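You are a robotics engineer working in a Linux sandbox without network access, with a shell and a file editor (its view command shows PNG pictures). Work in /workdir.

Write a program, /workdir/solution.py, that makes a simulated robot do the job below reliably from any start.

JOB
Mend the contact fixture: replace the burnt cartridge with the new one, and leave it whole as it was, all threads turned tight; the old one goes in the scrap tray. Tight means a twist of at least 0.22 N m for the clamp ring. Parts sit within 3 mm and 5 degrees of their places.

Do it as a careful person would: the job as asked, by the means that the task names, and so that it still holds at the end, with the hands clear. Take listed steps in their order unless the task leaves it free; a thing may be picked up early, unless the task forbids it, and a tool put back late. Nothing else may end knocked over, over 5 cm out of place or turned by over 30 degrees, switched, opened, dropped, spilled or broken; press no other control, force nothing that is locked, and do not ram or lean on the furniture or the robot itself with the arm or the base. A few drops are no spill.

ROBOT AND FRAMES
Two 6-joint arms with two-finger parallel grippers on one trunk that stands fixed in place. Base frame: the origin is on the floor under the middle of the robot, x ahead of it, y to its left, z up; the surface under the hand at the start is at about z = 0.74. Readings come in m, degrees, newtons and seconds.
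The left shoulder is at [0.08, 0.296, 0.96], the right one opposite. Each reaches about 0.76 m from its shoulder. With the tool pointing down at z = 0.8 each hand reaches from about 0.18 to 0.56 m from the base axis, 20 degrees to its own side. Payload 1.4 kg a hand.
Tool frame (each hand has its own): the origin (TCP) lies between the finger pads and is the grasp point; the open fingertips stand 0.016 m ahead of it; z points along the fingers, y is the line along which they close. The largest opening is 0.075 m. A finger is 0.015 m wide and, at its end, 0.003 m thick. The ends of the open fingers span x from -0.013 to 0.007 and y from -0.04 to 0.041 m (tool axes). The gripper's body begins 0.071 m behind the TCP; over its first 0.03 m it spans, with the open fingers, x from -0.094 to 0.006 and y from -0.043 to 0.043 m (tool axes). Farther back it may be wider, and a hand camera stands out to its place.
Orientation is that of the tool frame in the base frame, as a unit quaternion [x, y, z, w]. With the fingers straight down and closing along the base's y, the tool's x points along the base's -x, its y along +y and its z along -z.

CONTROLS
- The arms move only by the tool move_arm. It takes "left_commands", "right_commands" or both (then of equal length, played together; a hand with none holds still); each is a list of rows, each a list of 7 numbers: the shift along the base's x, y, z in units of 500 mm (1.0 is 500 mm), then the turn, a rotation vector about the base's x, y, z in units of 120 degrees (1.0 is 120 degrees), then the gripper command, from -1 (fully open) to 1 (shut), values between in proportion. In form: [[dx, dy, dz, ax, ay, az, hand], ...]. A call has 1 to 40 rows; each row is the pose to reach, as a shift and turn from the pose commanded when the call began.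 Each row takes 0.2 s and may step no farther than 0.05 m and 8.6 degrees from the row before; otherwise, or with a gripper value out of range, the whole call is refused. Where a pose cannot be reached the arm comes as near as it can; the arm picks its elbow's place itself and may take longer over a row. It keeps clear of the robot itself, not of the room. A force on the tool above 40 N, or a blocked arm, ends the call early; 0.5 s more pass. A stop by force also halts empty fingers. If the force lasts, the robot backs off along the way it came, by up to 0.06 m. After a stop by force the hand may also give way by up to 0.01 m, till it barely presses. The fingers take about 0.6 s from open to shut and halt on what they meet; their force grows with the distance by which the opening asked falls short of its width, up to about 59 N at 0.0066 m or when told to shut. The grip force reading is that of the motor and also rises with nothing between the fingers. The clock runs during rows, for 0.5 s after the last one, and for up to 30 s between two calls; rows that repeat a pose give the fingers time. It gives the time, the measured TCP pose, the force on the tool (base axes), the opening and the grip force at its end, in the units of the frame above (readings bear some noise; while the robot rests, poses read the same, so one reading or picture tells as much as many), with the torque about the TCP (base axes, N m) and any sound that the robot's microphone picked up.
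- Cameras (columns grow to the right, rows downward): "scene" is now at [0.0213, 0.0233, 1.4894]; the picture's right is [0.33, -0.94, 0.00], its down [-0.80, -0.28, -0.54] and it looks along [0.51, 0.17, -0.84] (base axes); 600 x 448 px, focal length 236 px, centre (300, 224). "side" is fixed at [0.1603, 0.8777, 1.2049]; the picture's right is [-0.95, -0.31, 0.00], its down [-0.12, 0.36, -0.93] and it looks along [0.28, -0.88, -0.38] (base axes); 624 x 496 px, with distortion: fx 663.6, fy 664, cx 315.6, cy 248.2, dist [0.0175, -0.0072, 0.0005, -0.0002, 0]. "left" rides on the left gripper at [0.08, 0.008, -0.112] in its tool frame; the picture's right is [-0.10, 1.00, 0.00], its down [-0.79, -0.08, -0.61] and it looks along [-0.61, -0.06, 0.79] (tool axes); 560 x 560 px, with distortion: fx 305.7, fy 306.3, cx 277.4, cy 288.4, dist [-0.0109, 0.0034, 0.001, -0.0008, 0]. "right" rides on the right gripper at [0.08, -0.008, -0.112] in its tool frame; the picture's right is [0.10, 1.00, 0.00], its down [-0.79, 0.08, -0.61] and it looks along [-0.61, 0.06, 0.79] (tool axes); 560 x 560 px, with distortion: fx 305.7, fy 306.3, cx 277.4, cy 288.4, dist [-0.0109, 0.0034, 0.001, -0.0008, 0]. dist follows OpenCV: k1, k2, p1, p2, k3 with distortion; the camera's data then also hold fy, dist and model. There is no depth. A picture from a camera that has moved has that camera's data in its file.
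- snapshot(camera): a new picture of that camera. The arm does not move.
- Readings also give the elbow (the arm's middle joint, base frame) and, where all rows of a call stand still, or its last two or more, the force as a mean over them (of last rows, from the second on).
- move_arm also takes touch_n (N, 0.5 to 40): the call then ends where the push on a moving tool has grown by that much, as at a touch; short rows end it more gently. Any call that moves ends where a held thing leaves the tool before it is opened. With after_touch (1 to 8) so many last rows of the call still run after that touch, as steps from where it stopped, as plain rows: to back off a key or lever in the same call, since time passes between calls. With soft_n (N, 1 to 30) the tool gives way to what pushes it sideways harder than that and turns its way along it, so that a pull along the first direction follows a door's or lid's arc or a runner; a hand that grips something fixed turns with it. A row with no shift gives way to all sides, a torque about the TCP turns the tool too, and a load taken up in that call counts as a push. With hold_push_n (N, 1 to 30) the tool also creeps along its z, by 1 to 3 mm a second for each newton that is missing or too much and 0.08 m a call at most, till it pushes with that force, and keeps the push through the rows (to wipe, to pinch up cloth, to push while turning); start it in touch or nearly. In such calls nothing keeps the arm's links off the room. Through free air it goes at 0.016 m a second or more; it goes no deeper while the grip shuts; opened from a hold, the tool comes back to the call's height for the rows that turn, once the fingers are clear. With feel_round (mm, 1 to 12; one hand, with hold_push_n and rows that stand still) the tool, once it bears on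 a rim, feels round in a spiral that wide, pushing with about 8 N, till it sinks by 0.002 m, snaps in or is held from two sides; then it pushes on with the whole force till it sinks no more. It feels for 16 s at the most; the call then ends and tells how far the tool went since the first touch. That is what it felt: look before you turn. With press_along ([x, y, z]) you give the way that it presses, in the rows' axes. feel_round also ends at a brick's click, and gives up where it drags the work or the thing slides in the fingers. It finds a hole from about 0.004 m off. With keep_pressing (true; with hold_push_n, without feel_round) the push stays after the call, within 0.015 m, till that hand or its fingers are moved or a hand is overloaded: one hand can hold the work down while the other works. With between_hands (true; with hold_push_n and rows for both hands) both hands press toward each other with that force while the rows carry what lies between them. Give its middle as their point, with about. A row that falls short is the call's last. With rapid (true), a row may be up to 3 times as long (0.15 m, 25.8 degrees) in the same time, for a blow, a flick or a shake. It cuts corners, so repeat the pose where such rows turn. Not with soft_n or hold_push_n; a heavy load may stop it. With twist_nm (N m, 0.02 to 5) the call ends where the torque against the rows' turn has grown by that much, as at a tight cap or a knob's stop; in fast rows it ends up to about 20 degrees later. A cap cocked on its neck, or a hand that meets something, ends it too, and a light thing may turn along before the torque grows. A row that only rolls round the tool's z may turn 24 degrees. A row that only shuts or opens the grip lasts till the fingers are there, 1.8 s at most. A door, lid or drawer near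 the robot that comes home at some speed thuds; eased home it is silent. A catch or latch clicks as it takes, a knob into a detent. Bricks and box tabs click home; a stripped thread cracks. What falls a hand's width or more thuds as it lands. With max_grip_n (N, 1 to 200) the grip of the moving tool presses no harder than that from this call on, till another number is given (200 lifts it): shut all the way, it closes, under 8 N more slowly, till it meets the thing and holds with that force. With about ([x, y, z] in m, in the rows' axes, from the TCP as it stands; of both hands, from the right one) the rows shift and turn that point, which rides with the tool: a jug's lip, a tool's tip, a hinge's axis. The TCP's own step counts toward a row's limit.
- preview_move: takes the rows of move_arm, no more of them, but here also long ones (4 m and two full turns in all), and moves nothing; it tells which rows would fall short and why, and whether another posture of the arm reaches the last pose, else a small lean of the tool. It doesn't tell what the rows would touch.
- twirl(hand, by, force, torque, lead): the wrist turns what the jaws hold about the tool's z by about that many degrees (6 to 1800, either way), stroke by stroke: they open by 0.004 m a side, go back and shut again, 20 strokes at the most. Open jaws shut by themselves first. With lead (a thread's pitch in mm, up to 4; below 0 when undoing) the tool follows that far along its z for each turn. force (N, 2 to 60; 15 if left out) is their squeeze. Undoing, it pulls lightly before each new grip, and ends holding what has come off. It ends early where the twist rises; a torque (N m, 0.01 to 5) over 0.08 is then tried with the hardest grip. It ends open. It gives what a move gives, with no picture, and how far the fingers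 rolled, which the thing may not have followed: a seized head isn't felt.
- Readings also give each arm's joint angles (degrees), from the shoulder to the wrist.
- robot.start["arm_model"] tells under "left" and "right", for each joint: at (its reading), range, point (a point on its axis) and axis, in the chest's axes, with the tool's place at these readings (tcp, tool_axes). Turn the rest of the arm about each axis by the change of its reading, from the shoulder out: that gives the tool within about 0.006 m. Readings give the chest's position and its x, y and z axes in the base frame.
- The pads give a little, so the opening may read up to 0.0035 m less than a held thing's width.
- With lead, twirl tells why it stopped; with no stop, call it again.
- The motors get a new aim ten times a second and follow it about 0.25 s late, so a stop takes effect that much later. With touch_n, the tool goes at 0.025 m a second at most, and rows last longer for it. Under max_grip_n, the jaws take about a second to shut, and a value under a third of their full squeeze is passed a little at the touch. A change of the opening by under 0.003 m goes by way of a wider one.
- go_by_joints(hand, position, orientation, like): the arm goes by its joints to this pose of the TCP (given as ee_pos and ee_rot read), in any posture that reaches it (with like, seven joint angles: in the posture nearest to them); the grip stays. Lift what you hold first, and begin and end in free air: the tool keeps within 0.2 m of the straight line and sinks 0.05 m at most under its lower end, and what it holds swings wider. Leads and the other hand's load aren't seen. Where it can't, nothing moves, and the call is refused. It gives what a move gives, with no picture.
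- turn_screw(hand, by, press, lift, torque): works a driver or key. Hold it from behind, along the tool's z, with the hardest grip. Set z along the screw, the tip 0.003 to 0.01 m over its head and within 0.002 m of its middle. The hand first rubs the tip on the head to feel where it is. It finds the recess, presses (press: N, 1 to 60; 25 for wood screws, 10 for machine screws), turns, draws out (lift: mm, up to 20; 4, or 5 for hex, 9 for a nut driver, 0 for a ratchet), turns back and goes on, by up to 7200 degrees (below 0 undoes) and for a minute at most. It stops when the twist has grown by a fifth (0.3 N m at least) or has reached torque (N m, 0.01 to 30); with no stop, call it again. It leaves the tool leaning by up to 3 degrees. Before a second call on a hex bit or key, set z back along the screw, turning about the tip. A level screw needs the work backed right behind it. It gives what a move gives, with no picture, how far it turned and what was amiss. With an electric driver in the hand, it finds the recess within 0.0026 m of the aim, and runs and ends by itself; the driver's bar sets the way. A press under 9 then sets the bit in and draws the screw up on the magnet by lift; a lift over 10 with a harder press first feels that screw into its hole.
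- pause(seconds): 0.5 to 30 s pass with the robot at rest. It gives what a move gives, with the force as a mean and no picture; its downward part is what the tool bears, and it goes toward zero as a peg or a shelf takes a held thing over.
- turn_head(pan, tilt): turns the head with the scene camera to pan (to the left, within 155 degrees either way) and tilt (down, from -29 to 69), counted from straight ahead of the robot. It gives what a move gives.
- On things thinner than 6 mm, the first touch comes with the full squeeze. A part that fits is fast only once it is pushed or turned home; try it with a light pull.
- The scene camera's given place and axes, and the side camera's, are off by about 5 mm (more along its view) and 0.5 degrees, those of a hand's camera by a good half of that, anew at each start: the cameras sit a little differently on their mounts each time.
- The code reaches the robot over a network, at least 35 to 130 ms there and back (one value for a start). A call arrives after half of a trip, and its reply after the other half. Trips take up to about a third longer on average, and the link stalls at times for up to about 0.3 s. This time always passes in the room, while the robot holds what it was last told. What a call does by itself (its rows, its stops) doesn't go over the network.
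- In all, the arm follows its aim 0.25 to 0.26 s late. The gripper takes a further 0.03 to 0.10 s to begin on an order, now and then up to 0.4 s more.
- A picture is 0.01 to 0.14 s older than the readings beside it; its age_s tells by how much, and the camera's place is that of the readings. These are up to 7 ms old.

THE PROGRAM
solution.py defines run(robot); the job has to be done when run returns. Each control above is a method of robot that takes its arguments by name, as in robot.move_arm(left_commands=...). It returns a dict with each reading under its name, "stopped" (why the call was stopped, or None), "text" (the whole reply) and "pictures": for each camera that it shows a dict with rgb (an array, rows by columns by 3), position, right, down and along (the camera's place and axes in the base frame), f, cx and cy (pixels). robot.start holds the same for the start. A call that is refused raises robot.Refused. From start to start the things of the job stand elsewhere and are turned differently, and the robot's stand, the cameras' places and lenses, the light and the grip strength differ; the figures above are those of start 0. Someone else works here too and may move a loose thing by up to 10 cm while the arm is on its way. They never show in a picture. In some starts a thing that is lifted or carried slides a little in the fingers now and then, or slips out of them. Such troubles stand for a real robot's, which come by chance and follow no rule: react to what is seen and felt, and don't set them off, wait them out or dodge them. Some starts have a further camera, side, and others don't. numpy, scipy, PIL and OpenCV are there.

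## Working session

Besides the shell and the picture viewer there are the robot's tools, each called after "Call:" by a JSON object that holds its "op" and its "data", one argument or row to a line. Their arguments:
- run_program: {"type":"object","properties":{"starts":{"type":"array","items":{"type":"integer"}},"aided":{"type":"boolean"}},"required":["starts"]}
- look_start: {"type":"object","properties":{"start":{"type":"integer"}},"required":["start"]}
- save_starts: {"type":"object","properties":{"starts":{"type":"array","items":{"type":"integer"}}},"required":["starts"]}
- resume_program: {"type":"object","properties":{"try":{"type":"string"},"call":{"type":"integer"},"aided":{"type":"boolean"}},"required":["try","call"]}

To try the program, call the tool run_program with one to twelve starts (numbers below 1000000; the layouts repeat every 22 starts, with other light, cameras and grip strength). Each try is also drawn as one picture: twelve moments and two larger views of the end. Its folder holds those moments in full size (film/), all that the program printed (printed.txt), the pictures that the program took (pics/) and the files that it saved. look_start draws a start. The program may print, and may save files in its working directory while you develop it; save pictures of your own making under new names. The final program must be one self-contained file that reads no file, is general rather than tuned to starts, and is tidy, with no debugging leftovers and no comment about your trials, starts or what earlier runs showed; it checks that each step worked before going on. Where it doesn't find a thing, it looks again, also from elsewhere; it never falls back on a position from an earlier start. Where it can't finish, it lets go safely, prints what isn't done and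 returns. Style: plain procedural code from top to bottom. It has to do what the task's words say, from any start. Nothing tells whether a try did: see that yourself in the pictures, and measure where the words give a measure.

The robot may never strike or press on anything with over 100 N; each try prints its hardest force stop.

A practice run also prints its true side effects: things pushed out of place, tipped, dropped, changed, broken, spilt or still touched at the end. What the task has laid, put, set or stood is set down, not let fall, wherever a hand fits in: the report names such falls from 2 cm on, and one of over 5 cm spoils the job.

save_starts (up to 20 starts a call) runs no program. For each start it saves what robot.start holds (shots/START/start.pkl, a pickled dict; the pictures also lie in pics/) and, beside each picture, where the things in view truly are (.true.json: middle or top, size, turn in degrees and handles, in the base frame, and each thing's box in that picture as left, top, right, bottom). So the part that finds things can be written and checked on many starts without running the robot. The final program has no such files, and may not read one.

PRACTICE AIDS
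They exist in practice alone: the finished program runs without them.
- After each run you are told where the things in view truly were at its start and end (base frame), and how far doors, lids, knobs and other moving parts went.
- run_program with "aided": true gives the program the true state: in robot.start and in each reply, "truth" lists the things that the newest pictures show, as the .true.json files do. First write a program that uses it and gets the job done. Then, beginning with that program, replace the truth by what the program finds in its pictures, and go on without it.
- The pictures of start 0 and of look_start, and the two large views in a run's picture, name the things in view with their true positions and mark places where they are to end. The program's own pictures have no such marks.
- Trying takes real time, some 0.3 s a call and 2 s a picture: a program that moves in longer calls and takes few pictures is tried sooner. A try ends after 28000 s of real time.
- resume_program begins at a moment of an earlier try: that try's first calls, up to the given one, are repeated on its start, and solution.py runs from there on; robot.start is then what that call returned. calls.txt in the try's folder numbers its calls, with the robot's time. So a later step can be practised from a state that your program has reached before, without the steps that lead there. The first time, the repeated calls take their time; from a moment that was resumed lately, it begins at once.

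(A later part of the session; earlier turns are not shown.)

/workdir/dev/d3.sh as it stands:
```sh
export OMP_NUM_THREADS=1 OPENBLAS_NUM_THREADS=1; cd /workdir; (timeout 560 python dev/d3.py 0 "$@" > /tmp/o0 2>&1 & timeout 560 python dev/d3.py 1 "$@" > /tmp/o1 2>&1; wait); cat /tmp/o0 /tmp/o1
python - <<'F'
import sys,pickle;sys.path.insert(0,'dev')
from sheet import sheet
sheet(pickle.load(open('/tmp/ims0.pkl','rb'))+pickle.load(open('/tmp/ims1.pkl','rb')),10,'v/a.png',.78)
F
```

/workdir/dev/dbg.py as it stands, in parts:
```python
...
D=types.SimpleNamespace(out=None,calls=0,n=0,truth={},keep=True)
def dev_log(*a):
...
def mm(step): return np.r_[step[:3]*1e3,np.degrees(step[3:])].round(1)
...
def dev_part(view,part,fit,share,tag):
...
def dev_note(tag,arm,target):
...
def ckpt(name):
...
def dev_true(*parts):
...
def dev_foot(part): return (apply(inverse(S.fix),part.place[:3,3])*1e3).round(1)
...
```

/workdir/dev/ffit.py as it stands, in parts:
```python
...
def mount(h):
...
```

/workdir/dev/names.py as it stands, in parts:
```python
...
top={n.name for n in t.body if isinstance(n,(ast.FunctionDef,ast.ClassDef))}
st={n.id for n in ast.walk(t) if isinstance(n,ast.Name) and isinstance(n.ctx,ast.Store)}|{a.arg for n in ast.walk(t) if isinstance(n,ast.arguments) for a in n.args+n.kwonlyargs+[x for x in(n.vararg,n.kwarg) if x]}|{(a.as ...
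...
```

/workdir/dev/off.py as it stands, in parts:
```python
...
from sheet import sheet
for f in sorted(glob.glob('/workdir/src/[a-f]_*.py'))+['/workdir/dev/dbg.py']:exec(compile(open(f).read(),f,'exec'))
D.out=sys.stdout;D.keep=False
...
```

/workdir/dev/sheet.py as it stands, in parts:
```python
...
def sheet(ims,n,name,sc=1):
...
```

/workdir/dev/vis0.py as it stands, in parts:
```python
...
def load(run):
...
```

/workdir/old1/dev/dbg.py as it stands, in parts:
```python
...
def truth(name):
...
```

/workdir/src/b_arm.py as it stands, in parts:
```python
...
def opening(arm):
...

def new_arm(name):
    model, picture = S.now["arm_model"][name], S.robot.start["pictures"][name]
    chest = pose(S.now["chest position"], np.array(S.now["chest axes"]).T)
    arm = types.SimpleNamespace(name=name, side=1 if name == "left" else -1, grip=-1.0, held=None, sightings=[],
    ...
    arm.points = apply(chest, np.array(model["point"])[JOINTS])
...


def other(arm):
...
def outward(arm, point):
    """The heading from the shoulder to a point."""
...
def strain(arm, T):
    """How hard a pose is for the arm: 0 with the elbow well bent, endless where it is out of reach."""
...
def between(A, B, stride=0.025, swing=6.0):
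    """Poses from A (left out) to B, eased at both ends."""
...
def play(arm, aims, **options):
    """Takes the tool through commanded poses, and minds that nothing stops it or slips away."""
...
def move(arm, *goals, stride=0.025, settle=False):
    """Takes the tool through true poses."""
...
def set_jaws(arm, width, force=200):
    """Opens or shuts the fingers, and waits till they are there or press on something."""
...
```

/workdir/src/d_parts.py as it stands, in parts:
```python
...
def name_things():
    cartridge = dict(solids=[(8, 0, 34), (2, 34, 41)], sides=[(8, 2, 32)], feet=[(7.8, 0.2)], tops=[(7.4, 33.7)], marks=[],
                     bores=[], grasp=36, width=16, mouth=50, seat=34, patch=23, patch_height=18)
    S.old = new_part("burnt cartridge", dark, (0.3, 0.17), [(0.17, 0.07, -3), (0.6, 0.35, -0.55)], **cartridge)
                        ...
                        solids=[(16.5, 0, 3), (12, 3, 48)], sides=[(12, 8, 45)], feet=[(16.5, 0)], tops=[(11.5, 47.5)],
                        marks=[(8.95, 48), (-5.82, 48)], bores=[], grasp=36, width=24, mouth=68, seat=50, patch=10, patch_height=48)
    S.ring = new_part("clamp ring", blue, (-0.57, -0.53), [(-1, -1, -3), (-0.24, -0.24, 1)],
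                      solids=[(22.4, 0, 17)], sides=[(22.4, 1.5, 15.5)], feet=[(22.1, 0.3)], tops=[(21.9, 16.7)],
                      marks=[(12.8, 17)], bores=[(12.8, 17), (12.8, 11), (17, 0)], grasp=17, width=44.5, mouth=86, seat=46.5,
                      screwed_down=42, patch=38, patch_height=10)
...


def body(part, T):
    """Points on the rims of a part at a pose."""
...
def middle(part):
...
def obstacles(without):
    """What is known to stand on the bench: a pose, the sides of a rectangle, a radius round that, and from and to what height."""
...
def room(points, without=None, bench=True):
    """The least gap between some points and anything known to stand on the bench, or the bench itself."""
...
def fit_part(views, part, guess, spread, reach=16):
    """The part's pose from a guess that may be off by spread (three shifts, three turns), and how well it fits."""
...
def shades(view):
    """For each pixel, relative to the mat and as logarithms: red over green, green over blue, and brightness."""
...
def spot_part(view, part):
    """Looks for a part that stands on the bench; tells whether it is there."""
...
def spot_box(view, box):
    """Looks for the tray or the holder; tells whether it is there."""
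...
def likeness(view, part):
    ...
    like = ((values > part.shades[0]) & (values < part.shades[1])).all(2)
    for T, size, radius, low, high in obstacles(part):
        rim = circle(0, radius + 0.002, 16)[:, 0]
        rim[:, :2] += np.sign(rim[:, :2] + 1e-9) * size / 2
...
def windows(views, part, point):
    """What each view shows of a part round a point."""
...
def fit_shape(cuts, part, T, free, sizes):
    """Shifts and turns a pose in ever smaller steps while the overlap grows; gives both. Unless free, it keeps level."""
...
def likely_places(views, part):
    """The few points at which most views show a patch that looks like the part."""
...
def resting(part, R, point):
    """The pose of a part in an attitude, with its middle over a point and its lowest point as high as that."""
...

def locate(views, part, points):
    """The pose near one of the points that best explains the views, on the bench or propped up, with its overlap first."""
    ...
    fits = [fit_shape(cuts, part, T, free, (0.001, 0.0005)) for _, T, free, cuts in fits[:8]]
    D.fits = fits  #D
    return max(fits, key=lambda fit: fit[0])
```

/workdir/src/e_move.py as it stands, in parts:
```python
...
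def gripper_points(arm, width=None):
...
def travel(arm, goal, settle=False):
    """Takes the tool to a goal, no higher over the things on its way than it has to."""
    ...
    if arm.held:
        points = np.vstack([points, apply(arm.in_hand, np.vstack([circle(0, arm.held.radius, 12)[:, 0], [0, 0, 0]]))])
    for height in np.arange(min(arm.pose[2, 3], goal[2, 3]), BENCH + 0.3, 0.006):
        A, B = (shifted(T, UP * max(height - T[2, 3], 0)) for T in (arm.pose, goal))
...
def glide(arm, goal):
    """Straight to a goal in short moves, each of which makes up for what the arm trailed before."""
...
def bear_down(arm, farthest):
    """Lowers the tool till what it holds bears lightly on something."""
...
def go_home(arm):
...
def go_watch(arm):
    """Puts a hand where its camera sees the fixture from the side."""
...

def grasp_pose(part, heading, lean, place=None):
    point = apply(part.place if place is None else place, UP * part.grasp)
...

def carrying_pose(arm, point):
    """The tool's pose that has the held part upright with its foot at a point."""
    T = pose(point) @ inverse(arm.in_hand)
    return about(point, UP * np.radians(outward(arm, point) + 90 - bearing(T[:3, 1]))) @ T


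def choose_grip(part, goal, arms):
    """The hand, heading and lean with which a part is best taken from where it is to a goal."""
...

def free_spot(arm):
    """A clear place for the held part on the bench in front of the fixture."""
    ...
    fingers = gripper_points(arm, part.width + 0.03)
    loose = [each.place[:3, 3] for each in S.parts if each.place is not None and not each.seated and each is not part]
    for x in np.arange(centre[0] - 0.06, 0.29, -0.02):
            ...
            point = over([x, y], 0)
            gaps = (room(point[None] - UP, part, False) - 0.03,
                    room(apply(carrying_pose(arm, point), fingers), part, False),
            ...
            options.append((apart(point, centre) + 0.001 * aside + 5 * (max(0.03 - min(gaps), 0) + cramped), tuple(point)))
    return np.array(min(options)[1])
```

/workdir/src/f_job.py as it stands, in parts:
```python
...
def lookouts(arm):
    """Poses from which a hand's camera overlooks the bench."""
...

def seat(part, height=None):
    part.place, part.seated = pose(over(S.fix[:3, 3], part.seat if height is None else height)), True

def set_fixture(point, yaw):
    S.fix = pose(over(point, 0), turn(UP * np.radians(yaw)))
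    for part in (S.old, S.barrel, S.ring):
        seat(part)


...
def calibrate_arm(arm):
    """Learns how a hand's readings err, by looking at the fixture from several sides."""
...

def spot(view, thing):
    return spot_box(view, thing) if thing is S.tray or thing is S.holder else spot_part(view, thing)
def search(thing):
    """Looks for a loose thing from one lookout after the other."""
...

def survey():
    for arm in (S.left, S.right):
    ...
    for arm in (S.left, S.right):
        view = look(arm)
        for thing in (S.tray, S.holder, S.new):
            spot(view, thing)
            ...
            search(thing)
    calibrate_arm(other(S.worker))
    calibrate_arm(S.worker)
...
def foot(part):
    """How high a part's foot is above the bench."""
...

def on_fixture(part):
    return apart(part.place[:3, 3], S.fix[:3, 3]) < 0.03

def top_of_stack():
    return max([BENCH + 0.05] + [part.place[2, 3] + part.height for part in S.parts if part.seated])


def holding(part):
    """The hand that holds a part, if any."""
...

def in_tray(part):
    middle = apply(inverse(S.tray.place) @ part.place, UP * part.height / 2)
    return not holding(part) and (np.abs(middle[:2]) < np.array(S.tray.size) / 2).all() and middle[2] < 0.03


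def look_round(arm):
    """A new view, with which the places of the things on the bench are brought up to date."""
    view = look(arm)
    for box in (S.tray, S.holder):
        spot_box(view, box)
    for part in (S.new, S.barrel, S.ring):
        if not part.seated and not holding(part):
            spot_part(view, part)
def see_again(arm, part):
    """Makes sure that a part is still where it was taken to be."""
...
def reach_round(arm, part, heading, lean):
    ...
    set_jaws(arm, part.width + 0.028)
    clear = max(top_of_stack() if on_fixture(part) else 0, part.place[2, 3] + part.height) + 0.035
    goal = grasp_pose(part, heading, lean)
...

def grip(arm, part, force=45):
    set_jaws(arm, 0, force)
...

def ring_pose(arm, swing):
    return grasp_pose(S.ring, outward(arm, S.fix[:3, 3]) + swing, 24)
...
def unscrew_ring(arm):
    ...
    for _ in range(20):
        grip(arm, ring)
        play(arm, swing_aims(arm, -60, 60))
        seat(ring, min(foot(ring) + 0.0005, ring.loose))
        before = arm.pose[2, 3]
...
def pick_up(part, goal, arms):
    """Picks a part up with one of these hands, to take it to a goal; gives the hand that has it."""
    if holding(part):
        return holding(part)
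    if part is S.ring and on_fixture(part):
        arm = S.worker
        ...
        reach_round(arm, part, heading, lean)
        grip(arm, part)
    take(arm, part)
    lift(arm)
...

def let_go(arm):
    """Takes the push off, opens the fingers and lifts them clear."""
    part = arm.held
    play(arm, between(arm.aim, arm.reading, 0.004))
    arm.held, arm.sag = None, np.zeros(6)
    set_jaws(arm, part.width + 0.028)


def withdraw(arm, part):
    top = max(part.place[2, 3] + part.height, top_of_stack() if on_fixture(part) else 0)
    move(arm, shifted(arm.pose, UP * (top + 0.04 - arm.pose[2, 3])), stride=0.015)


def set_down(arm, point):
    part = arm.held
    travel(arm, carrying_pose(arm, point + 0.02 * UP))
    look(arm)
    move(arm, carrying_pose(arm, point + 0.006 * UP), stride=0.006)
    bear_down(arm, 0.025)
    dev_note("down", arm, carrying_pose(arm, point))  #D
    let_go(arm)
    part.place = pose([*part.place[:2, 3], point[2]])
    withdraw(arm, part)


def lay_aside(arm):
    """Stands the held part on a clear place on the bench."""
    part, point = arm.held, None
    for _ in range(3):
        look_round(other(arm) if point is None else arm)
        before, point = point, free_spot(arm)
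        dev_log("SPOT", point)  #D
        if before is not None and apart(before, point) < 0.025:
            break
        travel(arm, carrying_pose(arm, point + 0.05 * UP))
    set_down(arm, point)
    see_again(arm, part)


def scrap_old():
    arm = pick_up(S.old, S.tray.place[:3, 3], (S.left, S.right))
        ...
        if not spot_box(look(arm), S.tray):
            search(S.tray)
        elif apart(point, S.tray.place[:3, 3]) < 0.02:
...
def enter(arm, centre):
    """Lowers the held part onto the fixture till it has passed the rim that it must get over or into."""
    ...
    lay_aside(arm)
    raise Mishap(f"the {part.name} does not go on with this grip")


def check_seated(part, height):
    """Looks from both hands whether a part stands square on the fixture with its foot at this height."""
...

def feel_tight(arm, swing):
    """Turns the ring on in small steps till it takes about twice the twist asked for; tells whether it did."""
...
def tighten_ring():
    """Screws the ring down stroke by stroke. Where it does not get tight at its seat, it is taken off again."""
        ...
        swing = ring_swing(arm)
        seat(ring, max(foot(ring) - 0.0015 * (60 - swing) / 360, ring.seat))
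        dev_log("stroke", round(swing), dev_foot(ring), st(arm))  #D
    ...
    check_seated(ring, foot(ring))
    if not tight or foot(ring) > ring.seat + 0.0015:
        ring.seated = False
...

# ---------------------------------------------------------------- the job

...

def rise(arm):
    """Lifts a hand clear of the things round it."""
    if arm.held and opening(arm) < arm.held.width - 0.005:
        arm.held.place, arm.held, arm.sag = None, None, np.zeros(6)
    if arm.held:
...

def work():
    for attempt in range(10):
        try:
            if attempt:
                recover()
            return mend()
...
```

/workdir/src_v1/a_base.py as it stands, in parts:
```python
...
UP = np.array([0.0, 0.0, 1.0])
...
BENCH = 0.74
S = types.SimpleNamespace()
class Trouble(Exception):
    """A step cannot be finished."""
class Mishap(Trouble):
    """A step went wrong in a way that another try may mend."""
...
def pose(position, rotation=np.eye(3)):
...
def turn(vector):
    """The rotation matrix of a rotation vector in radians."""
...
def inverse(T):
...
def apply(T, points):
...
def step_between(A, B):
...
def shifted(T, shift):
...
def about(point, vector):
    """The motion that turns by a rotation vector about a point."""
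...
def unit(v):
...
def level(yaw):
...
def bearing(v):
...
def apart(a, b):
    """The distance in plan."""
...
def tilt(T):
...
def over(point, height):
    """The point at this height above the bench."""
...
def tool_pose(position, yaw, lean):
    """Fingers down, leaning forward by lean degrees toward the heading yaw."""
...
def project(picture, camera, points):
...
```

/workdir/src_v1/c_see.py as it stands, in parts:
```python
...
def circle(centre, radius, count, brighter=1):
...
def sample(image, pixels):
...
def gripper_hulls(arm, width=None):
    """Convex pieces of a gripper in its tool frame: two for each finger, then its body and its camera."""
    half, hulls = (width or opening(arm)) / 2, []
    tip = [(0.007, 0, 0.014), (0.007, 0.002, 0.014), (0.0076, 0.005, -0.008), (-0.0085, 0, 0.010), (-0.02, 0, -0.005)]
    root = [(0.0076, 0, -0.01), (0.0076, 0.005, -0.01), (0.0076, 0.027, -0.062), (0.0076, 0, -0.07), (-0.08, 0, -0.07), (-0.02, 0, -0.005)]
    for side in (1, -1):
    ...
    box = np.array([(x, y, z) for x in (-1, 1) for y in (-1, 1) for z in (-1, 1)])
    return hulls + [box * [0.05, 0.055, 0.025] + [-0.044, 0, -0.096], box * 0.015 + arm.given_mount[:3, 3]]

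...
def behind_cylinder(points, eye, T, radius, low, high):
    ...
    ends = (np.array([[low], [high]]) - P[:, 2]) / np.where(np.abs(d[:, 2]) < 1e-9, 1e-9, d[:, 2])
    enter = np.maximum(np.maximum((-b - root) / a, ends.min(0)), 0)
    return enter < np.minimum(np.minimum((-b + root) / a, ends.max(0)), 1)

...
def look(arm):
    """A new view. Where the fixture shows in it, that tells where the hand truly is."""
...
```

View /workdir/v/a.png

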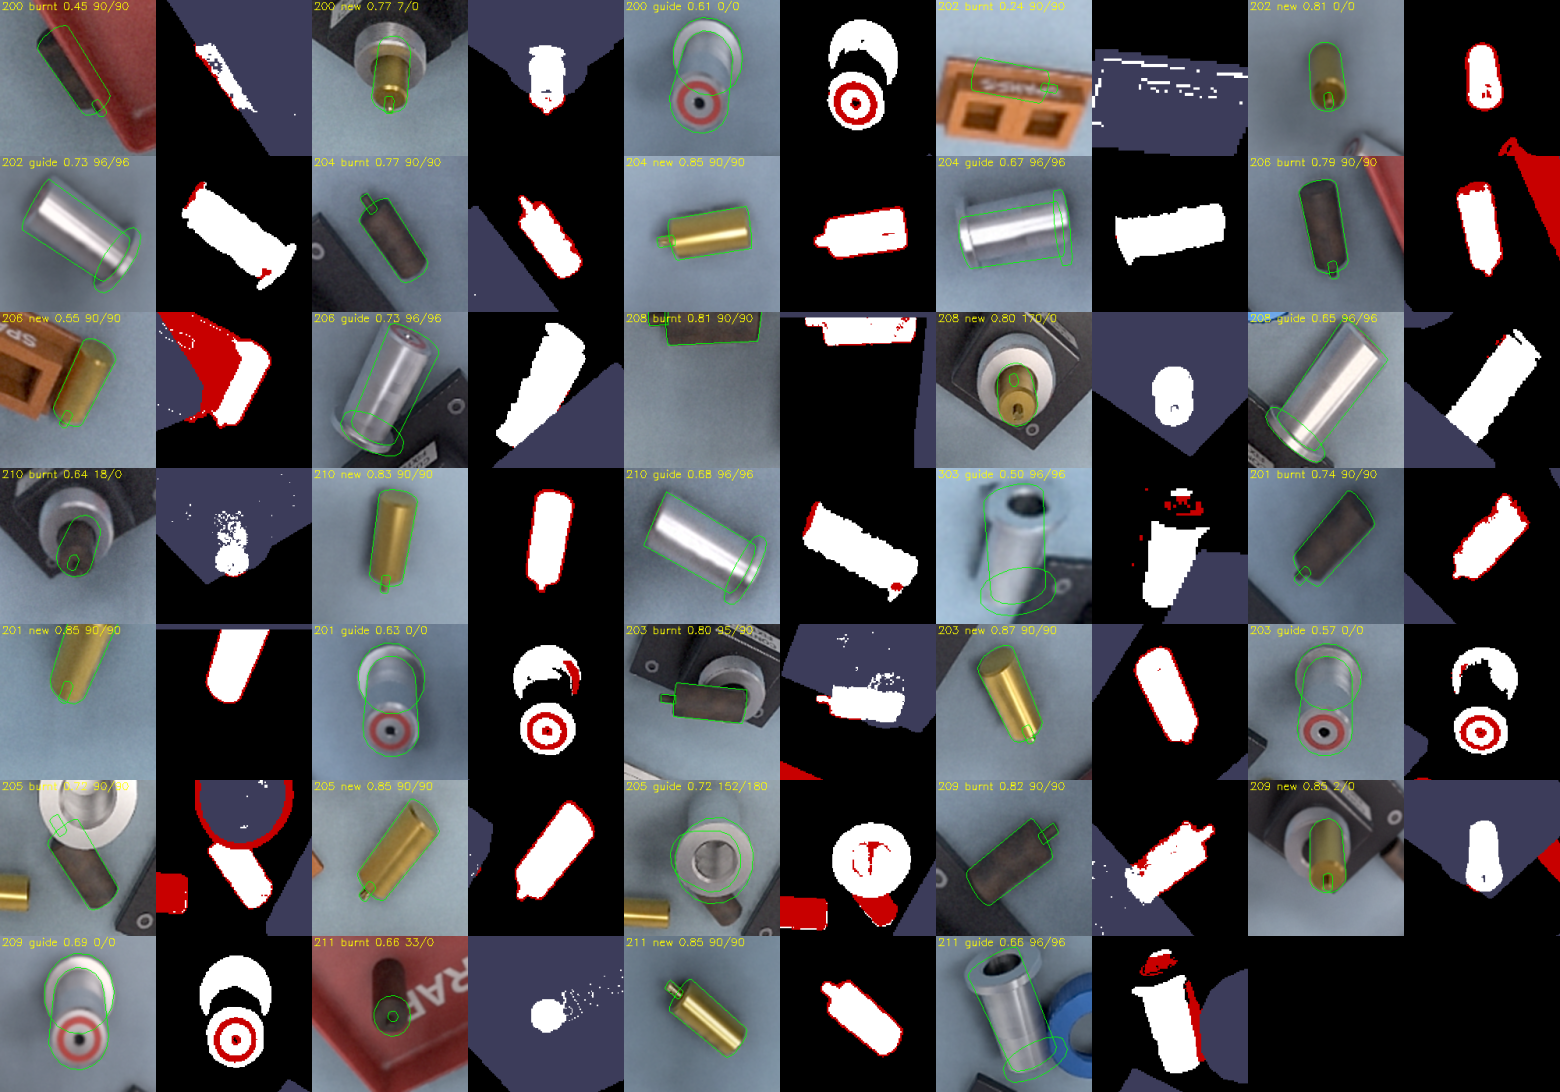

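```bash
cd /workdir
python - <<'E'
def sub(s,a,b,n=1):
    assert s.count(a)>=1,a
    return s.replace(a,b)
def cut(s,a,b,new):
    i=s.index(a);j=s.index(b,i) if b else len(s)
    return s[:i]+new+s[j:]
p='/workdir/src/d_parts.py';s=open(p).read()
s=sub(s,'def locate(','''def red_top(views, T):
    """Above 0 if the views show the barrel's red mark where a pose has it, below 0 if it is missing there."""
    mark, total = apply(T, circle(UP * S.barrel.height, 0.0074, 16)[:, 0]), 0
    for view in views:
        redness = np.percentile(sample(shades(view)[..., 0], project(view.picture, view.camera, mark)), 75)
        total += max(unit(view.camera[:3, 3] - mark.mean(0)) @ T[:3, 2], 0) * (min(redness, 0.45) - 0.27)
    return total / len(views)


def locate(''')
s=sub(s,'''    D.fits = fits  #D
''','''    if part is S.barrel:
        fits = [(score + 0.6 * red_top(views, T), T) for score, T in fits]
    D.fits = fits  #D
''')
s=sub(s,"grasp=36, width=16,","grasp=36, pinch=24, width=16,");s=sub(s,"grasp=36, width=24,","grasp=36, pinch=30, width=24,");s=sub(s,"grasp=17, width=44.5,","grasp=17, pinch=11, width=44.5,")
open(p,'w').write(s)

p='/workdir/src/c_see.py';s=open(p).read()
s=sub(s,"(-0.0085, 0, 0.010), (-0.02, 0, -0.005)]","(-0.0085, 0, 0.013), (-0.02, 0, -0.005)]")
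s=sub(s,"(0.0076, 0, -0.07), (-0.08, 0, -0.07), (-0.02, 0, -0.005)]","(0.0076, 0, -0.07), (-0.093, 0, -0.06), (-0.02, 0, -0.005)]")
s=sub(s,"box * 0.015 + arm.given_mount[:3, 3]]","box * 0.013 + apply(arm.given_mount, -0.013 * UP)]")
s=sub(s,"    enter = np.maximum(np.maximum((-b - root) / a, ends.min(0)), 0)\n    return enter <","    entry = np.maximum(np.maximum((-b - root) / a, ends.min(0)), 0)\n    return entry <")
open(p,'w').write(s)

p='/workdir/src/b_arm.py';s=open(p).read()
s=sub(s,'''        if arm.held and opening(arm) < arm.held.width - 0.005:
''','''        if slipped(arm):
''')
s=sub(s,'def new_arm','''def slipped(arm):
    return arm.held is not None and opening(arm) < min(arm.held.width, arm.held.height) - 0.005


def new_arm''')
open(p,'w').write(s)

p='/workdir/src/e_move.py';s=open(p).read()
s=sub(s,'''        points = np.vstack([points, apply(arm.in_hand, np.vstack([circle(0, arm.held.radius, 12)[:, 0], [0, 0, 0]]))])
''','''        load = np.vstack([body(arm.held, arm.in_hand), arm.in_hand[:3, 3]])
        points = np.vstack([points, load, load - 0.008 * UP @ arm.pose[:3, :3]])
''')
s=cut(s,'def carrying_pose','def choose_grip','''def carrying_pose(arm, point):
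    """The tool's pose that has the held part over a point as it is to stand there."""
    T = pose(point) @ arm.stance @ inverse(arm.in_hand)
    return about(point, UP * np.radians(outward(arm, point) + arm.swing + 90 - bearing(T[:3, 1]))) @ T


''')
s=sub(s,"room(point[None] - UP, part, False) - 0.03","room(point[None] + 0.002 * UP, part, False) - 0.03")
s=sub(s,"loose = [each.place[:3, 3] for each","loose = [middle(each) for each")
s=sub(s,'''    return np.array(min(options)[1])''','''    for _, point in sorted(options):
        if all(strain(arm, carrying_pose(arm, over(point, height))) < 15 for height in (0, 0.05)):
            return np.array(point)
    raise Trouble(f"there is no place for the {part.name}")''')
s=sub(s,'def free_spot','''def righting_grips(arm, part):
    """The grips that a hand can take on a fallen part: a cost, the tool's pose, and the width between the fingers."""
    axis, out, grips = part.place[:3, 2], outward(arm, middle(part)), []
    for heading in bearing(axis) + np.arange(0, 360, 90) if abs(axis[2]) < 0.9 else out + np.arange(-60, 61, 30):
        across = abs(axis @ level(heading + 90)) < 0.5
        width, point = (2 * part.radius, apply(part.place, UP * part.pinch)) if across else (part.height, middle(part))
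        fingers = gripper_points(arm, width + 0.014)
        for lean in range(-38, 53, 6):
            T = tool_pose(point, heading, lean) @ pose(-0.008 * UP)
            while room(apply(T, fingers), part) < 0.0005:
                T = shifted(T, 0.001 * UP)
            depth = point[2] - apply(T, gripper_hulls(arm)[0])[:, 2].min()
            effort = max(strain(arm, T), strain(arm, shifted(T, 0.05 * UP))) + 40 * apart(point, arm.points[0])
            if depth > 0 and effort < np.inf:
                grips.append((effort + 15000 * max(0.005 - depth, 0), T, width))
    return grips


def choose_righting(part):
    """The hand and grip that get a fallen part nearest to standing, and the attitude and swing for putting it down."""
    options = []
    for arm in (S.left, S.right):
        for cost, T, width in righting_grips(arm, part):
            heading = bearing(T[:3, 1]) - 90
            lean = np.degrees(np.arctan2(T[:3, 2] @ level(heading), -T[2, 2]))
            if width == part.height:
                options.append((cost + 60 + 0.2 * abs(lean - 15), arm, T, width, part.place[:3, :3], 0))
                continue
            pitch = np.degrees(np.arctan2(part.place[:3, 2] @ level(heading), part.place[2, 2]))
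            swing = 80 * np.sign(np.sin(np.radians(heading - outward(arm, middle(part)))) + 1e-6)
            for goal in (0, part.lying, -part.lying):
                change = (pitch - goal + 180) % 360 - 180
                if -45 <= lean + change <= 58:
                    attitude = turn(-T[:3, 1] * np.radians(change)) @ part.place[:3, :3]
                    awkward = 0.2 * max(abs(lean - 7), abs(lean + change - 7))
                    options.append((cost + awkward + (45 if goal else 0), arm, T, width, attitude, swing))
    if not options:
        raise Trouble(f"the fingers cannot get at the {part.name}")
    return min(options, key=lambda option: option[0])[1:]


def free_spot''')
s=sub(s,'def grasp_pose','''def viewpoint(arm, point, heading):
    """A pose from which a hand's camera sees a point closely and clear of the fingers."""
    options = []
    for lean in (10, 20, 30, 40, 50):
        for distance in (0.17, 0.21, 0.25):
            T = tool_pose(point, heading, lean) @ pose(distance * np.array([0.27, 0, -0.96]) - arm.mount[:3, 3])
            risk = 3000 * max(0.025 - room(apply(T, gripper_points(arm))), 0)
            options.append((min(strain(arm, T), 100) + risk + 0.3 * lean + 100 * distance, T))
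    return min(options, key=lambda option: option[0])[1]


def grasp_pose''')
open(p,'w').write(s)

p='/workdir/src/f_job.py';s=open(p).read()
s=cut(s,'def spot(view','def survey','''def overview():
    """Views of the bench from one lookout after the other, taken with the hands that are free."""
    for number in range(4):
        for arm in (S.left, S.right):
            if not arm.held:
                travel(arm, lookouts(arm)[number])
                yield look(arm)


def find_tray():
    if not any(spot_box(view, S.tray) for view in overview()):
        raise Trouble("the scrap tray is not to be seen")


''')
s=cut(s,'''        view = look(arm)
        for thing in (S.tray''','    calibrate_arm(other','''        look_round(arm)
    if S.tray.place is None:
        find_tray()
    if S.new.place is None:
        any(spot_part(view, S.new) for view in overview())
''')
s=sub(s,"search(S.tray)","find_tray()")
s=sub(s,'''    part.place, part.seated = pose(over(S.fix[:3, 3], part.seat if height is None else height)), True''','''    part.place, part.seated = pose(over(S.fix[:3, 3], height)), True''')
s=sub(s,"def seat(part, height=None):","def seat(part, height):")
s=sub(s,'''    for part in (S.old, S.barrel, S.ring):
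        seat(part)
''','''    for part, height in ((S.old, S.old.seat), (S.barrel, S.barrel.seat), (S.ring, S.ring.screwed_down)):
        seat(part, height)
''')
s=cut(s,'def on_fixture','def top_of_stack','''def top(part):
    return body(part, part.place)[:, 2].max()


def fallen(part):
    return tilt(part.place) > 15


def on_fixture(part):
    return apart(middle(part), S.fix[:3, 3]) < 0.03


''')
s=sub(s,"[part.place[2, 3] + part.height for part in S.parts if part.seated]","[top(part) for part in S.parts if part.seated]")
s=cut(s,'def holding','def in_tray','')
s=cut(s,'def in_tray','def look_round','''def in_tray(part):
    inside = apply(inverse(S.tray.place), middle(part))
    return (np.abs(inside[:2]) < np.array(S.tray.size) / 2).all() and inside[2] < 0.03


''')
s=sub(s,"if not part.seated and not holding(part):","if not part.seated and part is not S.left.held and part is not S.right.held:")
s=sub(s,"max(top_of_stack() if on_fixture(part) else 0, part.place[2, 3] + part.height) + 0.035","max(top_of_stack() if on_fixture(part) else 0, top(part)) + 0.035")
s=cut(s,'def grip(','def ring_pose','''def grip(arm, part, least, most):
    """Shuts the fingers on a part, which is to be about least to most wide between them."""
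    set_jaws(arm, 0, 45)
    dev_log("gripped", part.name, st(arm))  #D
    if not least - 0.004 < opening(arm) < most + 0.002:
        part.place, part.seated = None, False
        raise Mishap(f"the fingers missed the {part.name}")


def take(arm, part, stance=np.eye(4), swing=0):
    """Notes that the fingers hold a part in the middle between them, and how it is to be put down."""
    arm.held, arm.in_hand, part.seated = part, inverse(arm.pose) @ part.place, False
    arm.in_hand[1, 3] -= apply(arm.in_hand, UP * part.height / 2)[1]
    arm.stance, arm.swing = stance, swing


def lift(arm):
    """Lifts the held part straight off the bench or the fixture."""
    part = arm.held
    if on_fixture(part):
        glide(arm, shifted(arm.pose, UP * max(top_of_stack() + 0.004 - body(part, part.place)[:, 2].min(), 0.001)))
    else:
        move(arm, shifted(arm.pose, 0.022 * UP), stride=0.008)


''')
s=s.replace("grip(arm, ring)","grip(arm, ring, ring.width, ring.width)").replace("grip(arm, part)\n","grip(arm, part, part.width, part.width)\n")
s=sub(s,"0.0005, ring.loose))","0.0005, ring.seat))")
s=sub(s,'''    if holding(part):
        return holding(part)
    if part is S.ring and on_fixture(part):''','''    if part is S.ring and on_fixture(part) and foot(part) < part.seat + 0.004:''')
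s=cut(s,'def let_go','def scrap_old','''def let_go(arm):
    """Takes the push off and opens the fingers."""
    play(arm, between(arm.aim, arm.reading, 0.004))
    arm.held, arm.sag = None, np.zeros(6)
    set_jaws(arm, opening(arm) + 0.028)


def withdraw(arm, part):
    height = max(top(part), top_of_stack() if on_fixture(part) else 0) + 0.04
    move(arm, shifted(arm.pose, UP * (height - arm.pose[2, 3])), stride=0.015)


def set_down(arm, point):
    part = arm.held
    travel(arm, carrying_pose(arm, point + 0.02 * UP))
    look(arm)
    move(arm, carrying_pose(arm, point + 0.006 * UP), stride=0.006)
    bear_down(arm, 0.025)
    dev_note("down", arm, carrying_pose(arm, point))  #D
    let_go(arm)
    part.place = resting(part, part.place[:3, :3], np.r_[middle(part)[:2], point[2]])
    withdraw(arm, part)


def lay_aside(arm):
    """Puts the held part down on a clear place on the bench."""
    point = None
    for _ in range(3):
        look_round(other(arm) if point is None else arm)
        before, point = point, free_spot(arm)
        dev_log("SPOT", point)  #D
        if before is not None and apart(before, point) < 0.025:
            break
        travel(arm, carrying_pose(arm, point + 0.05 * UP))
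    set_down(arm, point)


# ---------------------------------------------------------------- taking the fixture apart

def take_off(part):
    arm = pick_up(part, S.fix[:3, 3], [S.worker])
    lay_aside(arm)
    see_again(arm, part)


''')
s=sub(s,'''    lay_aside(arm)
    raise Mishap(f"the {part.name} does not go on with''','''    raise Mishap(f"the {part.name} does not go on with''')
s=cut(s,'def check_seated','def feel_tight','''def spot_seated(part, height, least):
    """Looks from both hands for a part on the fixture, with its foot about this high; notes whether it sits square there."""
    views = [look(S.left), look(S.right)]
    fit, share = fit_part(views, part, pose(over(S.fix[:3, 3], height)), [0.002, 0.002, 0.004, 0.03, 0.03, 0.03])
    dev_part(views, part, fit, share, "seated")  #D
    part.place = fit if share > least else None
    part.seated = share > least and apart(fit[:3, 3], S.fix[:3, 3]) < 0.0028 and abs(foot(part) - height) < 0.002 and tilt(fit) < 4


def check_seated(part, height):
    spot_seated(part, height, 0.35)
    if not part.seated:
        part.place = None
        raise Mishap(f"the {part.name} does not sit right")


def put_on(part):
    """Fetches a part and lowers it onto the fixture, with the other hand watching."""
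    arm = pick_up(part, over(S.fix[:3, 3], top_of_stack() - BENCH), (S.left, S.right))
    travel(arm, carrying_pose(arm, over(S.fix[:3, 3], top_of_stack() - BENCH + 0.022)), settle=True)
    go_watch(other(arm))
    under = [each for each in S.parts if each.seated]
    enter(arm, apply(under[-1].place, UP * under[-1].height) if under else S.fix[:3, 3])
    glide(arm, carrying_pose(arm, over(S.fix[:3, 3], part.seat + 0.004)))
    bear_down(arm, 0.015)
    look(arm)
    dev_log("  down", dev_foot(part), dev_true(part), st(arm))  #D
    if foot(part) > part.seat + 0.004:
        raise Mishap(f"the {part.name} does not go all the way down")
    let_go(arm)
    seat(part, part.seat)
    withdraw(arm, part)
    check_seated(part, part.seat)


''')
s=sub(s,"/ 360, ring.seat))","/ 360, ring.screwed_down))");s=sub(s,"foot(ring) > ring.seat + 0.0015","foot(ring) > ring.screwed_down + 0.0015")
s=cut(s,'# ---------------------------------------------------------------- the job','def work','''# ---------------------------------------------------------------- mending a mishap

def look_closely(part, guess):
    """Makes out, from two close views, how a part lies that is about at a guessed pose; tells whether it is there."""
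    point = apply(guess, UP * part.height / 2)
    arm = min(S.left, S.right, key=lambda arm: apart(point, arm.points[0]))
    go_home(other(arm))
    along = (bearing(guess[:3, 2]) - outward(arm, point) + 90) % 180 - 90 if abs(guess[2, 2]) < 0.9 else 0
    part.place, views = guess, []
    for swing in np.clip(along, -45, 45) + np.array([25, -25]) * np.sign(along + 0.1):
        travel(arm, viewpoint(arm, point, outward(arm, point) + swing))
        views.append(look(arm))
    score, fit = locate([view for view in views if view.sure] or views[:1], part, [point])
    dev_log("CLOSE", part.name, round(score, 2), dev_lie(part, fit))  #D
    part.place = fit if score > 0.42 else None
    return part.place is not None


def find(part):
    """Looks for a part that is not where it was: on its seat first, then anywhere and in any attitude."""
    views = list(overview())
    for box in (S.tray, S.holder):
        any(spot_box(view, box) for view in views)
    for arm in (S.left, S.right):
        go_watch(arm)
    spot_seated(part, part.seat, 0.5)
    if part.seated:
        return
    part.place = None
    fits = sorted((locate(views, part, [point]) for point in likely_places(views, part)), key=lambda fit: -fit[0])
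    dev_log("FAR", part.name, [(round(score, 2), dev_lie(part, fit)) for score, fit in fits])  #D
    if not any(look_closely(part, fit) for score, fit in fits if score > 0.25):
        any(spot_part(view, part) for view in views)


def turn_up(part):
    """Picks a fallen part up and puts it down standing, or at least so that it can be stood up next."""
    arm, goal, width, attitude, swing = choose_righting(part)
    dev_log("RIGHTING", part.name, arm.name, dev_plan(arm, part, goal), width, round(tilt(pose(0, attitude))), swing)  #D
    go_home(other(arm))
    set_jaws(arm, width + 0.014)
    travel(arm, shifted(goal, 0.06 * UP))
    score, fit = fit_shape(windows([look(arm)], part, middle(part)), part, part.place, False, (0.004, 0.002, 0.001))
    dev_log("  again", round(score, 2), mm(step_between(part.place, fit)), dev_lie(part, fit))  #D
    if score < 0.2:
        part.place = None
        raise Mishap(f"the {part.name} is not where it was")
    goal = shifted(goal, apply(fit, UP * part.height / 2) - middle(part))
    move(arm, shifted(goal, 0.028 * UP), stride=0.012, settle=True)
    look(arm)
    glide(arm, goal)
    part.place = shifted(part.place, apply(fit, UP * part.height / 2) - middle(part))
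    grip(arm, part, min(part.width, width), width)
    take(arm, part, resting(part, attitude, np.zeros(3)), swing)
    lift(arm)
    lay_aside(arm)
    if not look_closely(part, part.place):
        raise Mishap(f"the {part.name} did not stay where it was put")


def free_hand(arm):
    """Puts down what a hand still holds, and lifts the hand clear of the things round it."""
    if slipped(arm):
        arm.held.place, arm.held, arm.sag = None, None, np.zeros(6)
    if arm.held:
        lift(arm)
        lay_aside(arm)
    set_jaws(arm, opening(arm) + 0.02)
    move(arm, shifted(arm.pose, UP * max(BENCH + 0.14 - arm.pose[2, 3], 0.001)), stride=0.015)


def recover():
    """Frees the hands, finds what has been lost and stands up what has fallen."""
    for arm in (S.left, S.right):
        free_hand(arm)
    for part in S.parts[1:] if S.scrapped else S.parts:
        if part.place is None:
            find(part)
        if part.place is None:
            raise Mishap(f"the {part.name} is not to be seen")
        for _ in range(5):
            if fallen(part) and not in_tray(part):
                ckpt(str(D.calls))  #D
                turn_up(part)
        if fallen(part) and not in_tray(part):
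            raise Mishap(f"the {part.name} does not stay standing")


# ---------------------------------------------------------------- the job

def mend():
    """Does, in their order, the steps that are still to be done."""
    if not S.scrapped:
        for part in (S.ring, S.barrel):
            if on_fixture(part):
                ckpt(str(D.calls))  #D
                take_off(part)
        if not in_tray(S.old):
            ckpt(str(D.calls))  #D
            scrap_old()
        S.scrapped = True
    for part in (S.new, S.barrel, S.ring):
        if not part.seated:
            ckpt(str(D.calls))  #D
            put_on(part)
    ckpt(str(D.calls))  #D
    tighten_ring()


''')
s=sub(s,"            if attempt:\n","            if attempt or S.new.place is None:\n")
s=sub(s,'''            rise(arm)
            if arm.held:
                lay_aside(arm)
''','''            free_hand(arm)
''')
open(p,'w').write(s)
p='/workdir/dev/dbg.py';s=open(p).read()
s+='''def dev_lie(part,T):
    t=D.truth.get(part.name);m=apply(inverse(S.fix)@T,UP*part.height/2)
    return f"mid {(m*1e3).round(0)} tilt {tilt(T):.0f} top->{bearing(T[:3,2]):.0f}"+(f" err {((m-(np.array(t['centre'])-D.fix))*1e3).round(0)} true tilt {t['tilt']}" if t and hasattr(D,'fix') else '')
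def dev_plan(arm,part,T):
    h=bearing(T[:3,1])-90
    return f"swing {(h-outward(arm,T[:3,3])+180)%360-180:.0f} lean {np.degrees(np.arctan2(T[:3,2]@level(h),-T[2,2])):.0f} z {(T[2,3]-BENCH)*1e3:.0f}"
'''
open(p,'w').write(s)
E
dev/mk.sh </dev/null; python dev/names.py; bash dev/d3.sh guide clamp | cut -c1-120
```

```text
undefined set()
unused top {'restore', 'tr', 'run'}
shadows new_part {'shades'}
shadows windows {'top'}
unused in dev_sent {'aims', 'options'}
unused in dev_part {'view'}
shadows dev_box {'middle'}
unused in dev_plan {'part'}
200 guide 0 far 0.47 tilt 0 err [-0. -1.  0.] close 0.70 alt 0.48 tilt 0 err [-0. -0.  0.] sure [1, 1] 9s
200 clamp 0 far 0.80 tilt 0 err [-0.  0. -1.] close 0.84 alt 0.74 tilt 0 err [ 0. -0. -1.] sure [1, 1] 11s
202 guide 96 far 0.64 tilt 96 err [-0. -1.  0.] close 0.75 alt 0.69 tilt 96 err [-0. -1.  0.] sure [1, 1] 7s
202 clamp 180 far 0.81 tilt 180 err [-1.  0. -0.] close 0.83 alt 0.74 tilt 180 err [-1.  0. -0.] sure [1, 1] 11s
204 guide 96 far 0.55 tilt 96 err [-0. -1.  0.] close 0.67 alt 0.65 tilt 96 err [ 3. -4.  0.] sure [1, 1] 6s
204 clamp 0 far 0.82 tilt 0 err [-0. -0. -1.] close 0.83 alt 0.74 tilt 0 err [ 0.  0. -1.] sure [1, 1] 10s
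206 guide 96 far 0.61 tilt 96 err [2. 3. 0.] close 0.73 alt 0.70 tilt 96 err [3. 3. 0.] sure [1, 1] 8s
206 clamp 90 far 0.00 tilt 0 err [  229. -6838.   726.] 2s
208 guide 96 far 0.58 tilt 96 err [-0.  0.  0.] close 0.65 alt 0.62 tilt 96 err [-0.  0.  0.] sure [1, 1] 7s
208 clamp 0 far 0.85 tilt 0 err [ 1. -0. -1.] close 0.82 alt 0.75 tilt 0 err [ 1. -0. -1.] sure [1, 1] 8s
210 guide 96 far 0.64 tilt 96 err [-2.  0.  0.] close 0.69 alt 0.66 tilt 96 err [-2. -2.  0.] sure [1, 1] 7s
210 clamp 0 far 0.80 tilt 0 err [-0. -0. -1.] close 0.80 alt 0.72 tilt 0 err [ 0.  0. -1.] sure [1, 1] 10s
303 guide 96 far 0.49 tilt 96 err [4. 1. 0.] 6s
201 guide 0 far 0.44 tilt 0 err [ 0. -0.  0.] close 0.72 alt 0.49 tilt 0 err [0. 0. 0.] sure [1, 1] 8s
201 clamp 0 far 0.83 tilt 0 err [ 0. -0. -1.] close 0.84 alt 0.74 tilt 0 err [ 1. -0. -1.] sure [1, 1] 10s
203 guide 0 far 0.46 tilt 0 err [0. 0. 0.] close 0.66 alt 0.43 tilt 0 err [-0.  0.  0.] sure [1, 1] 8s
203 clamp 180 far 0.82 tilt 180 err [-0. -1. -0.] close 0.85 alt 0.75 tilt 180 err [-0. -1. -0.] sure [1, 1] 6s
205 guide 180 far 0.39 tilt 96 err [ 37.  25. -10.] close 0.72 alt 0.55 tilt 152 err [10. -1.  4.] sure [1, 1] 8s
205 clamp 0 far 0.84 tilt 0 err [-0.  0. -1.] close 0.85 alt 0.75 tilt 0 err [ 0. -1. -1.] sure [1, 1] 11s
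209 guide 0 far 0.56 tilt 0 err [-0. -0.  0.] close 0.79 alt 0.53 tilt 0 err [-0. -0.  0.] sure [1, 1] 7s
209 clamp 0 far 0.82 tilt 0 err [-1. -1. -1.] close 0.80 alt 0.72 tilt 0 err [-1. -1. -1.] sure [1, 1] 11s
211 guide 96 far 0.62 tilt 96 err [ 1. -3.  0.] close 0.65 alt 0.63 tilt 96 err [0. 0. 0.] sure [1, 1] 9s
211 clamp 0 far 0.77 tilt 0 err [-0.  1. -1.] close 0.78 alt 0.69 tilt 0 err [ 0.  0. -1.] sure [1, 1] 9s
```

View /workdir/v/a.png

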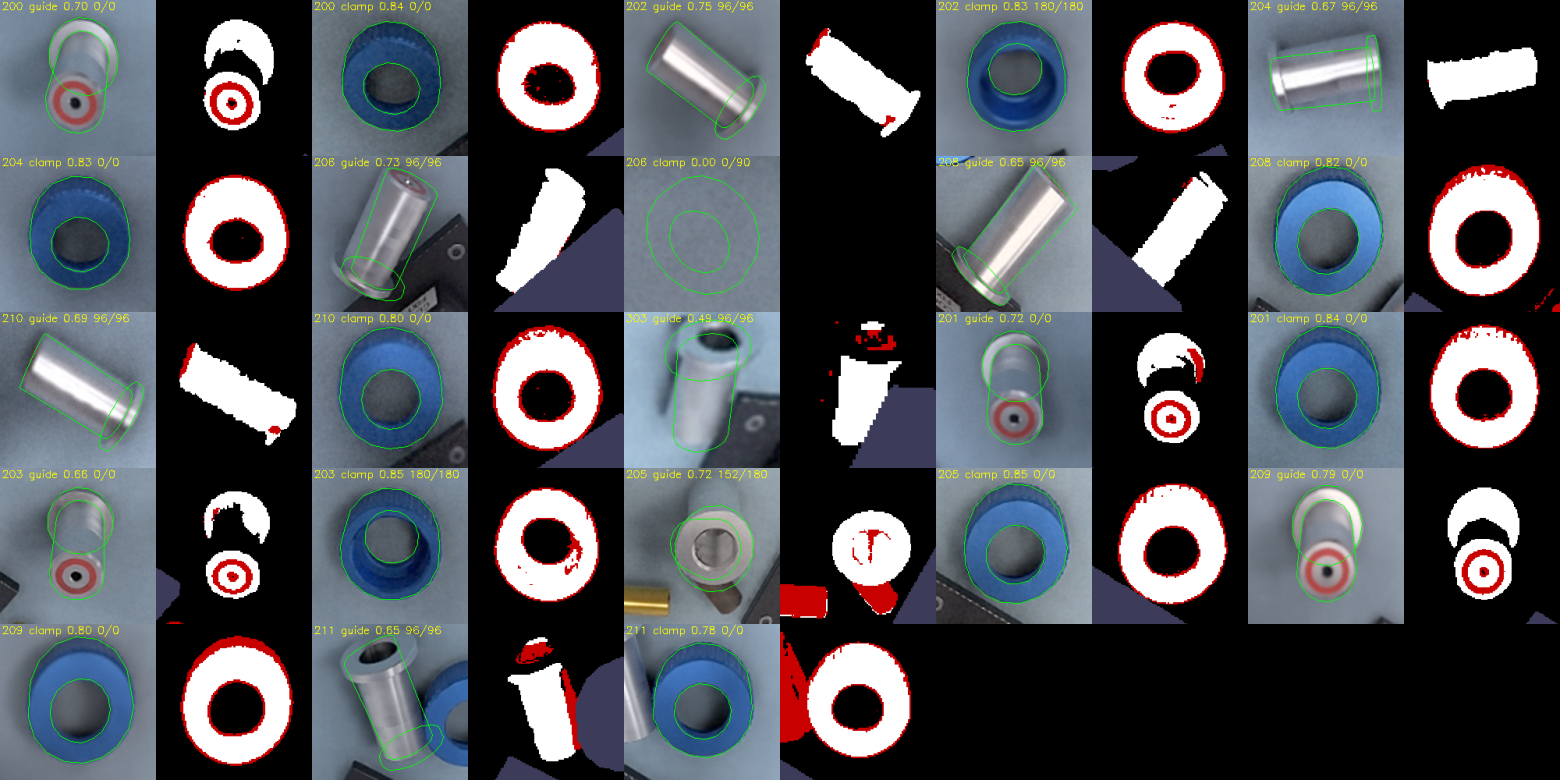

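```bash
cd /workdir; python - <<'E'
p='/workdir/src/d_parts.py';s=open(p).read()
s=s.replace('''    for T, size, radius, low, high in obstacles(part):
        rim''','''    if part is S.barrel:
        steep = cv2.morphologyEx(cv2.GaussianBlur(values[..., 2], (0, 0), 1), cv2.MORPH_GRADIENT, np.ones((3, 3))) > 0.07
        mirror = steep & (np.abs(values[..., :2] - 0.08).max(2) < 0.2)
        like |= cv2.erode(cv2.dilate((like | mirror).astype(np.uint8), np.ones((7, 7))), np.ones((9, 9))) > 0
    for T, size, radius, low, high in obstacles(part):
        rim''')
open(p,'w').write(s)
E
bash dev/d3.sh guide | cut -c1-120; python - <<'F'
import sys,pickle;sys.path.insert(0,'dev')
from sheet import sheet
sheet(pickle.load(open('/tmp/ims0.pkl','rb'))+pickle.load(open('/tmp/ims1.pkl','rb')),8,'v/a.png',.95)
F
```

```text
200 guide 0 far 0.64 tilt 0 err [-2. -2.  0.] close 0.86 alt 0.61 tilt 0 err [-2. -1.  0.] sure [1, 1] 8s
202 guide 96 far 0.69 tilt 96 err [-1. -0.  0.] close 0.74 alt 0.74 tilt 96 err [-3.  0.  0.] sure [1, 1] 8s
204 guide 96 far 0.71 tilt 96 err [ 0. -2.  0.] close 0.76 alt 0.74 tilt 96 err [-1. -1.  0.] sure [1, 1] 7s
206 guide 96 far 0.65 tilt 96 err [-5.  7.  0.] close 0.74 alt 0.72 tilt 96 err [-3. -1.  0.] sure [1, 1] 8s
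208 guide 96 far 0.67 tilt 96 err [-2.  0.  0.] close 0.74 alt 0.73 tilt 96 err [-3. -3.  0.] sure [1, 1] 8s
210 guide 96 far 0.50 tilt 96 err [217. 225.   0.] close 0.73 alt 0.73 tilt 96 err [-3.  0.  0.] sure [1, 1] 8s
303 guide 96 far 0.72 tilt 96 err [-0. -1.  0.] 7s
201 guide 0 far 0.63 tilt 96 err [ 93.  13. -10.] close 0.82 alt 0.60 tilt 0 err [-1.  1.  0.] sure [1, 1] 8s
203 guide 0 far 0.64 tilt 0 err [-1. -1.  0.] close 0.76 alt 0.61 tilt 0 err [-1. -1.  0.] sure [1, 1] 8s
205 guide 180 far 0.43 tilt 96 err [ 39. 365. -10.] close 0.62 alt 0.60 tilt 150 err [11. -2.  4.] sure [1, 1] 8s
209 guide 0 far 0.68 tilt 0 err [-1. -2.  0.] close 0.90 alt 0.66 tilt 0 err [-1. -0.  0.] sure [1, 1] 8s
211 guide 96 far 0.73 tilt 96 err [-1. -2.  0.] close 0.71 alt 0.70 tilt 96 err [ 0. -0.  0.] sure [1, 1] 9s
```

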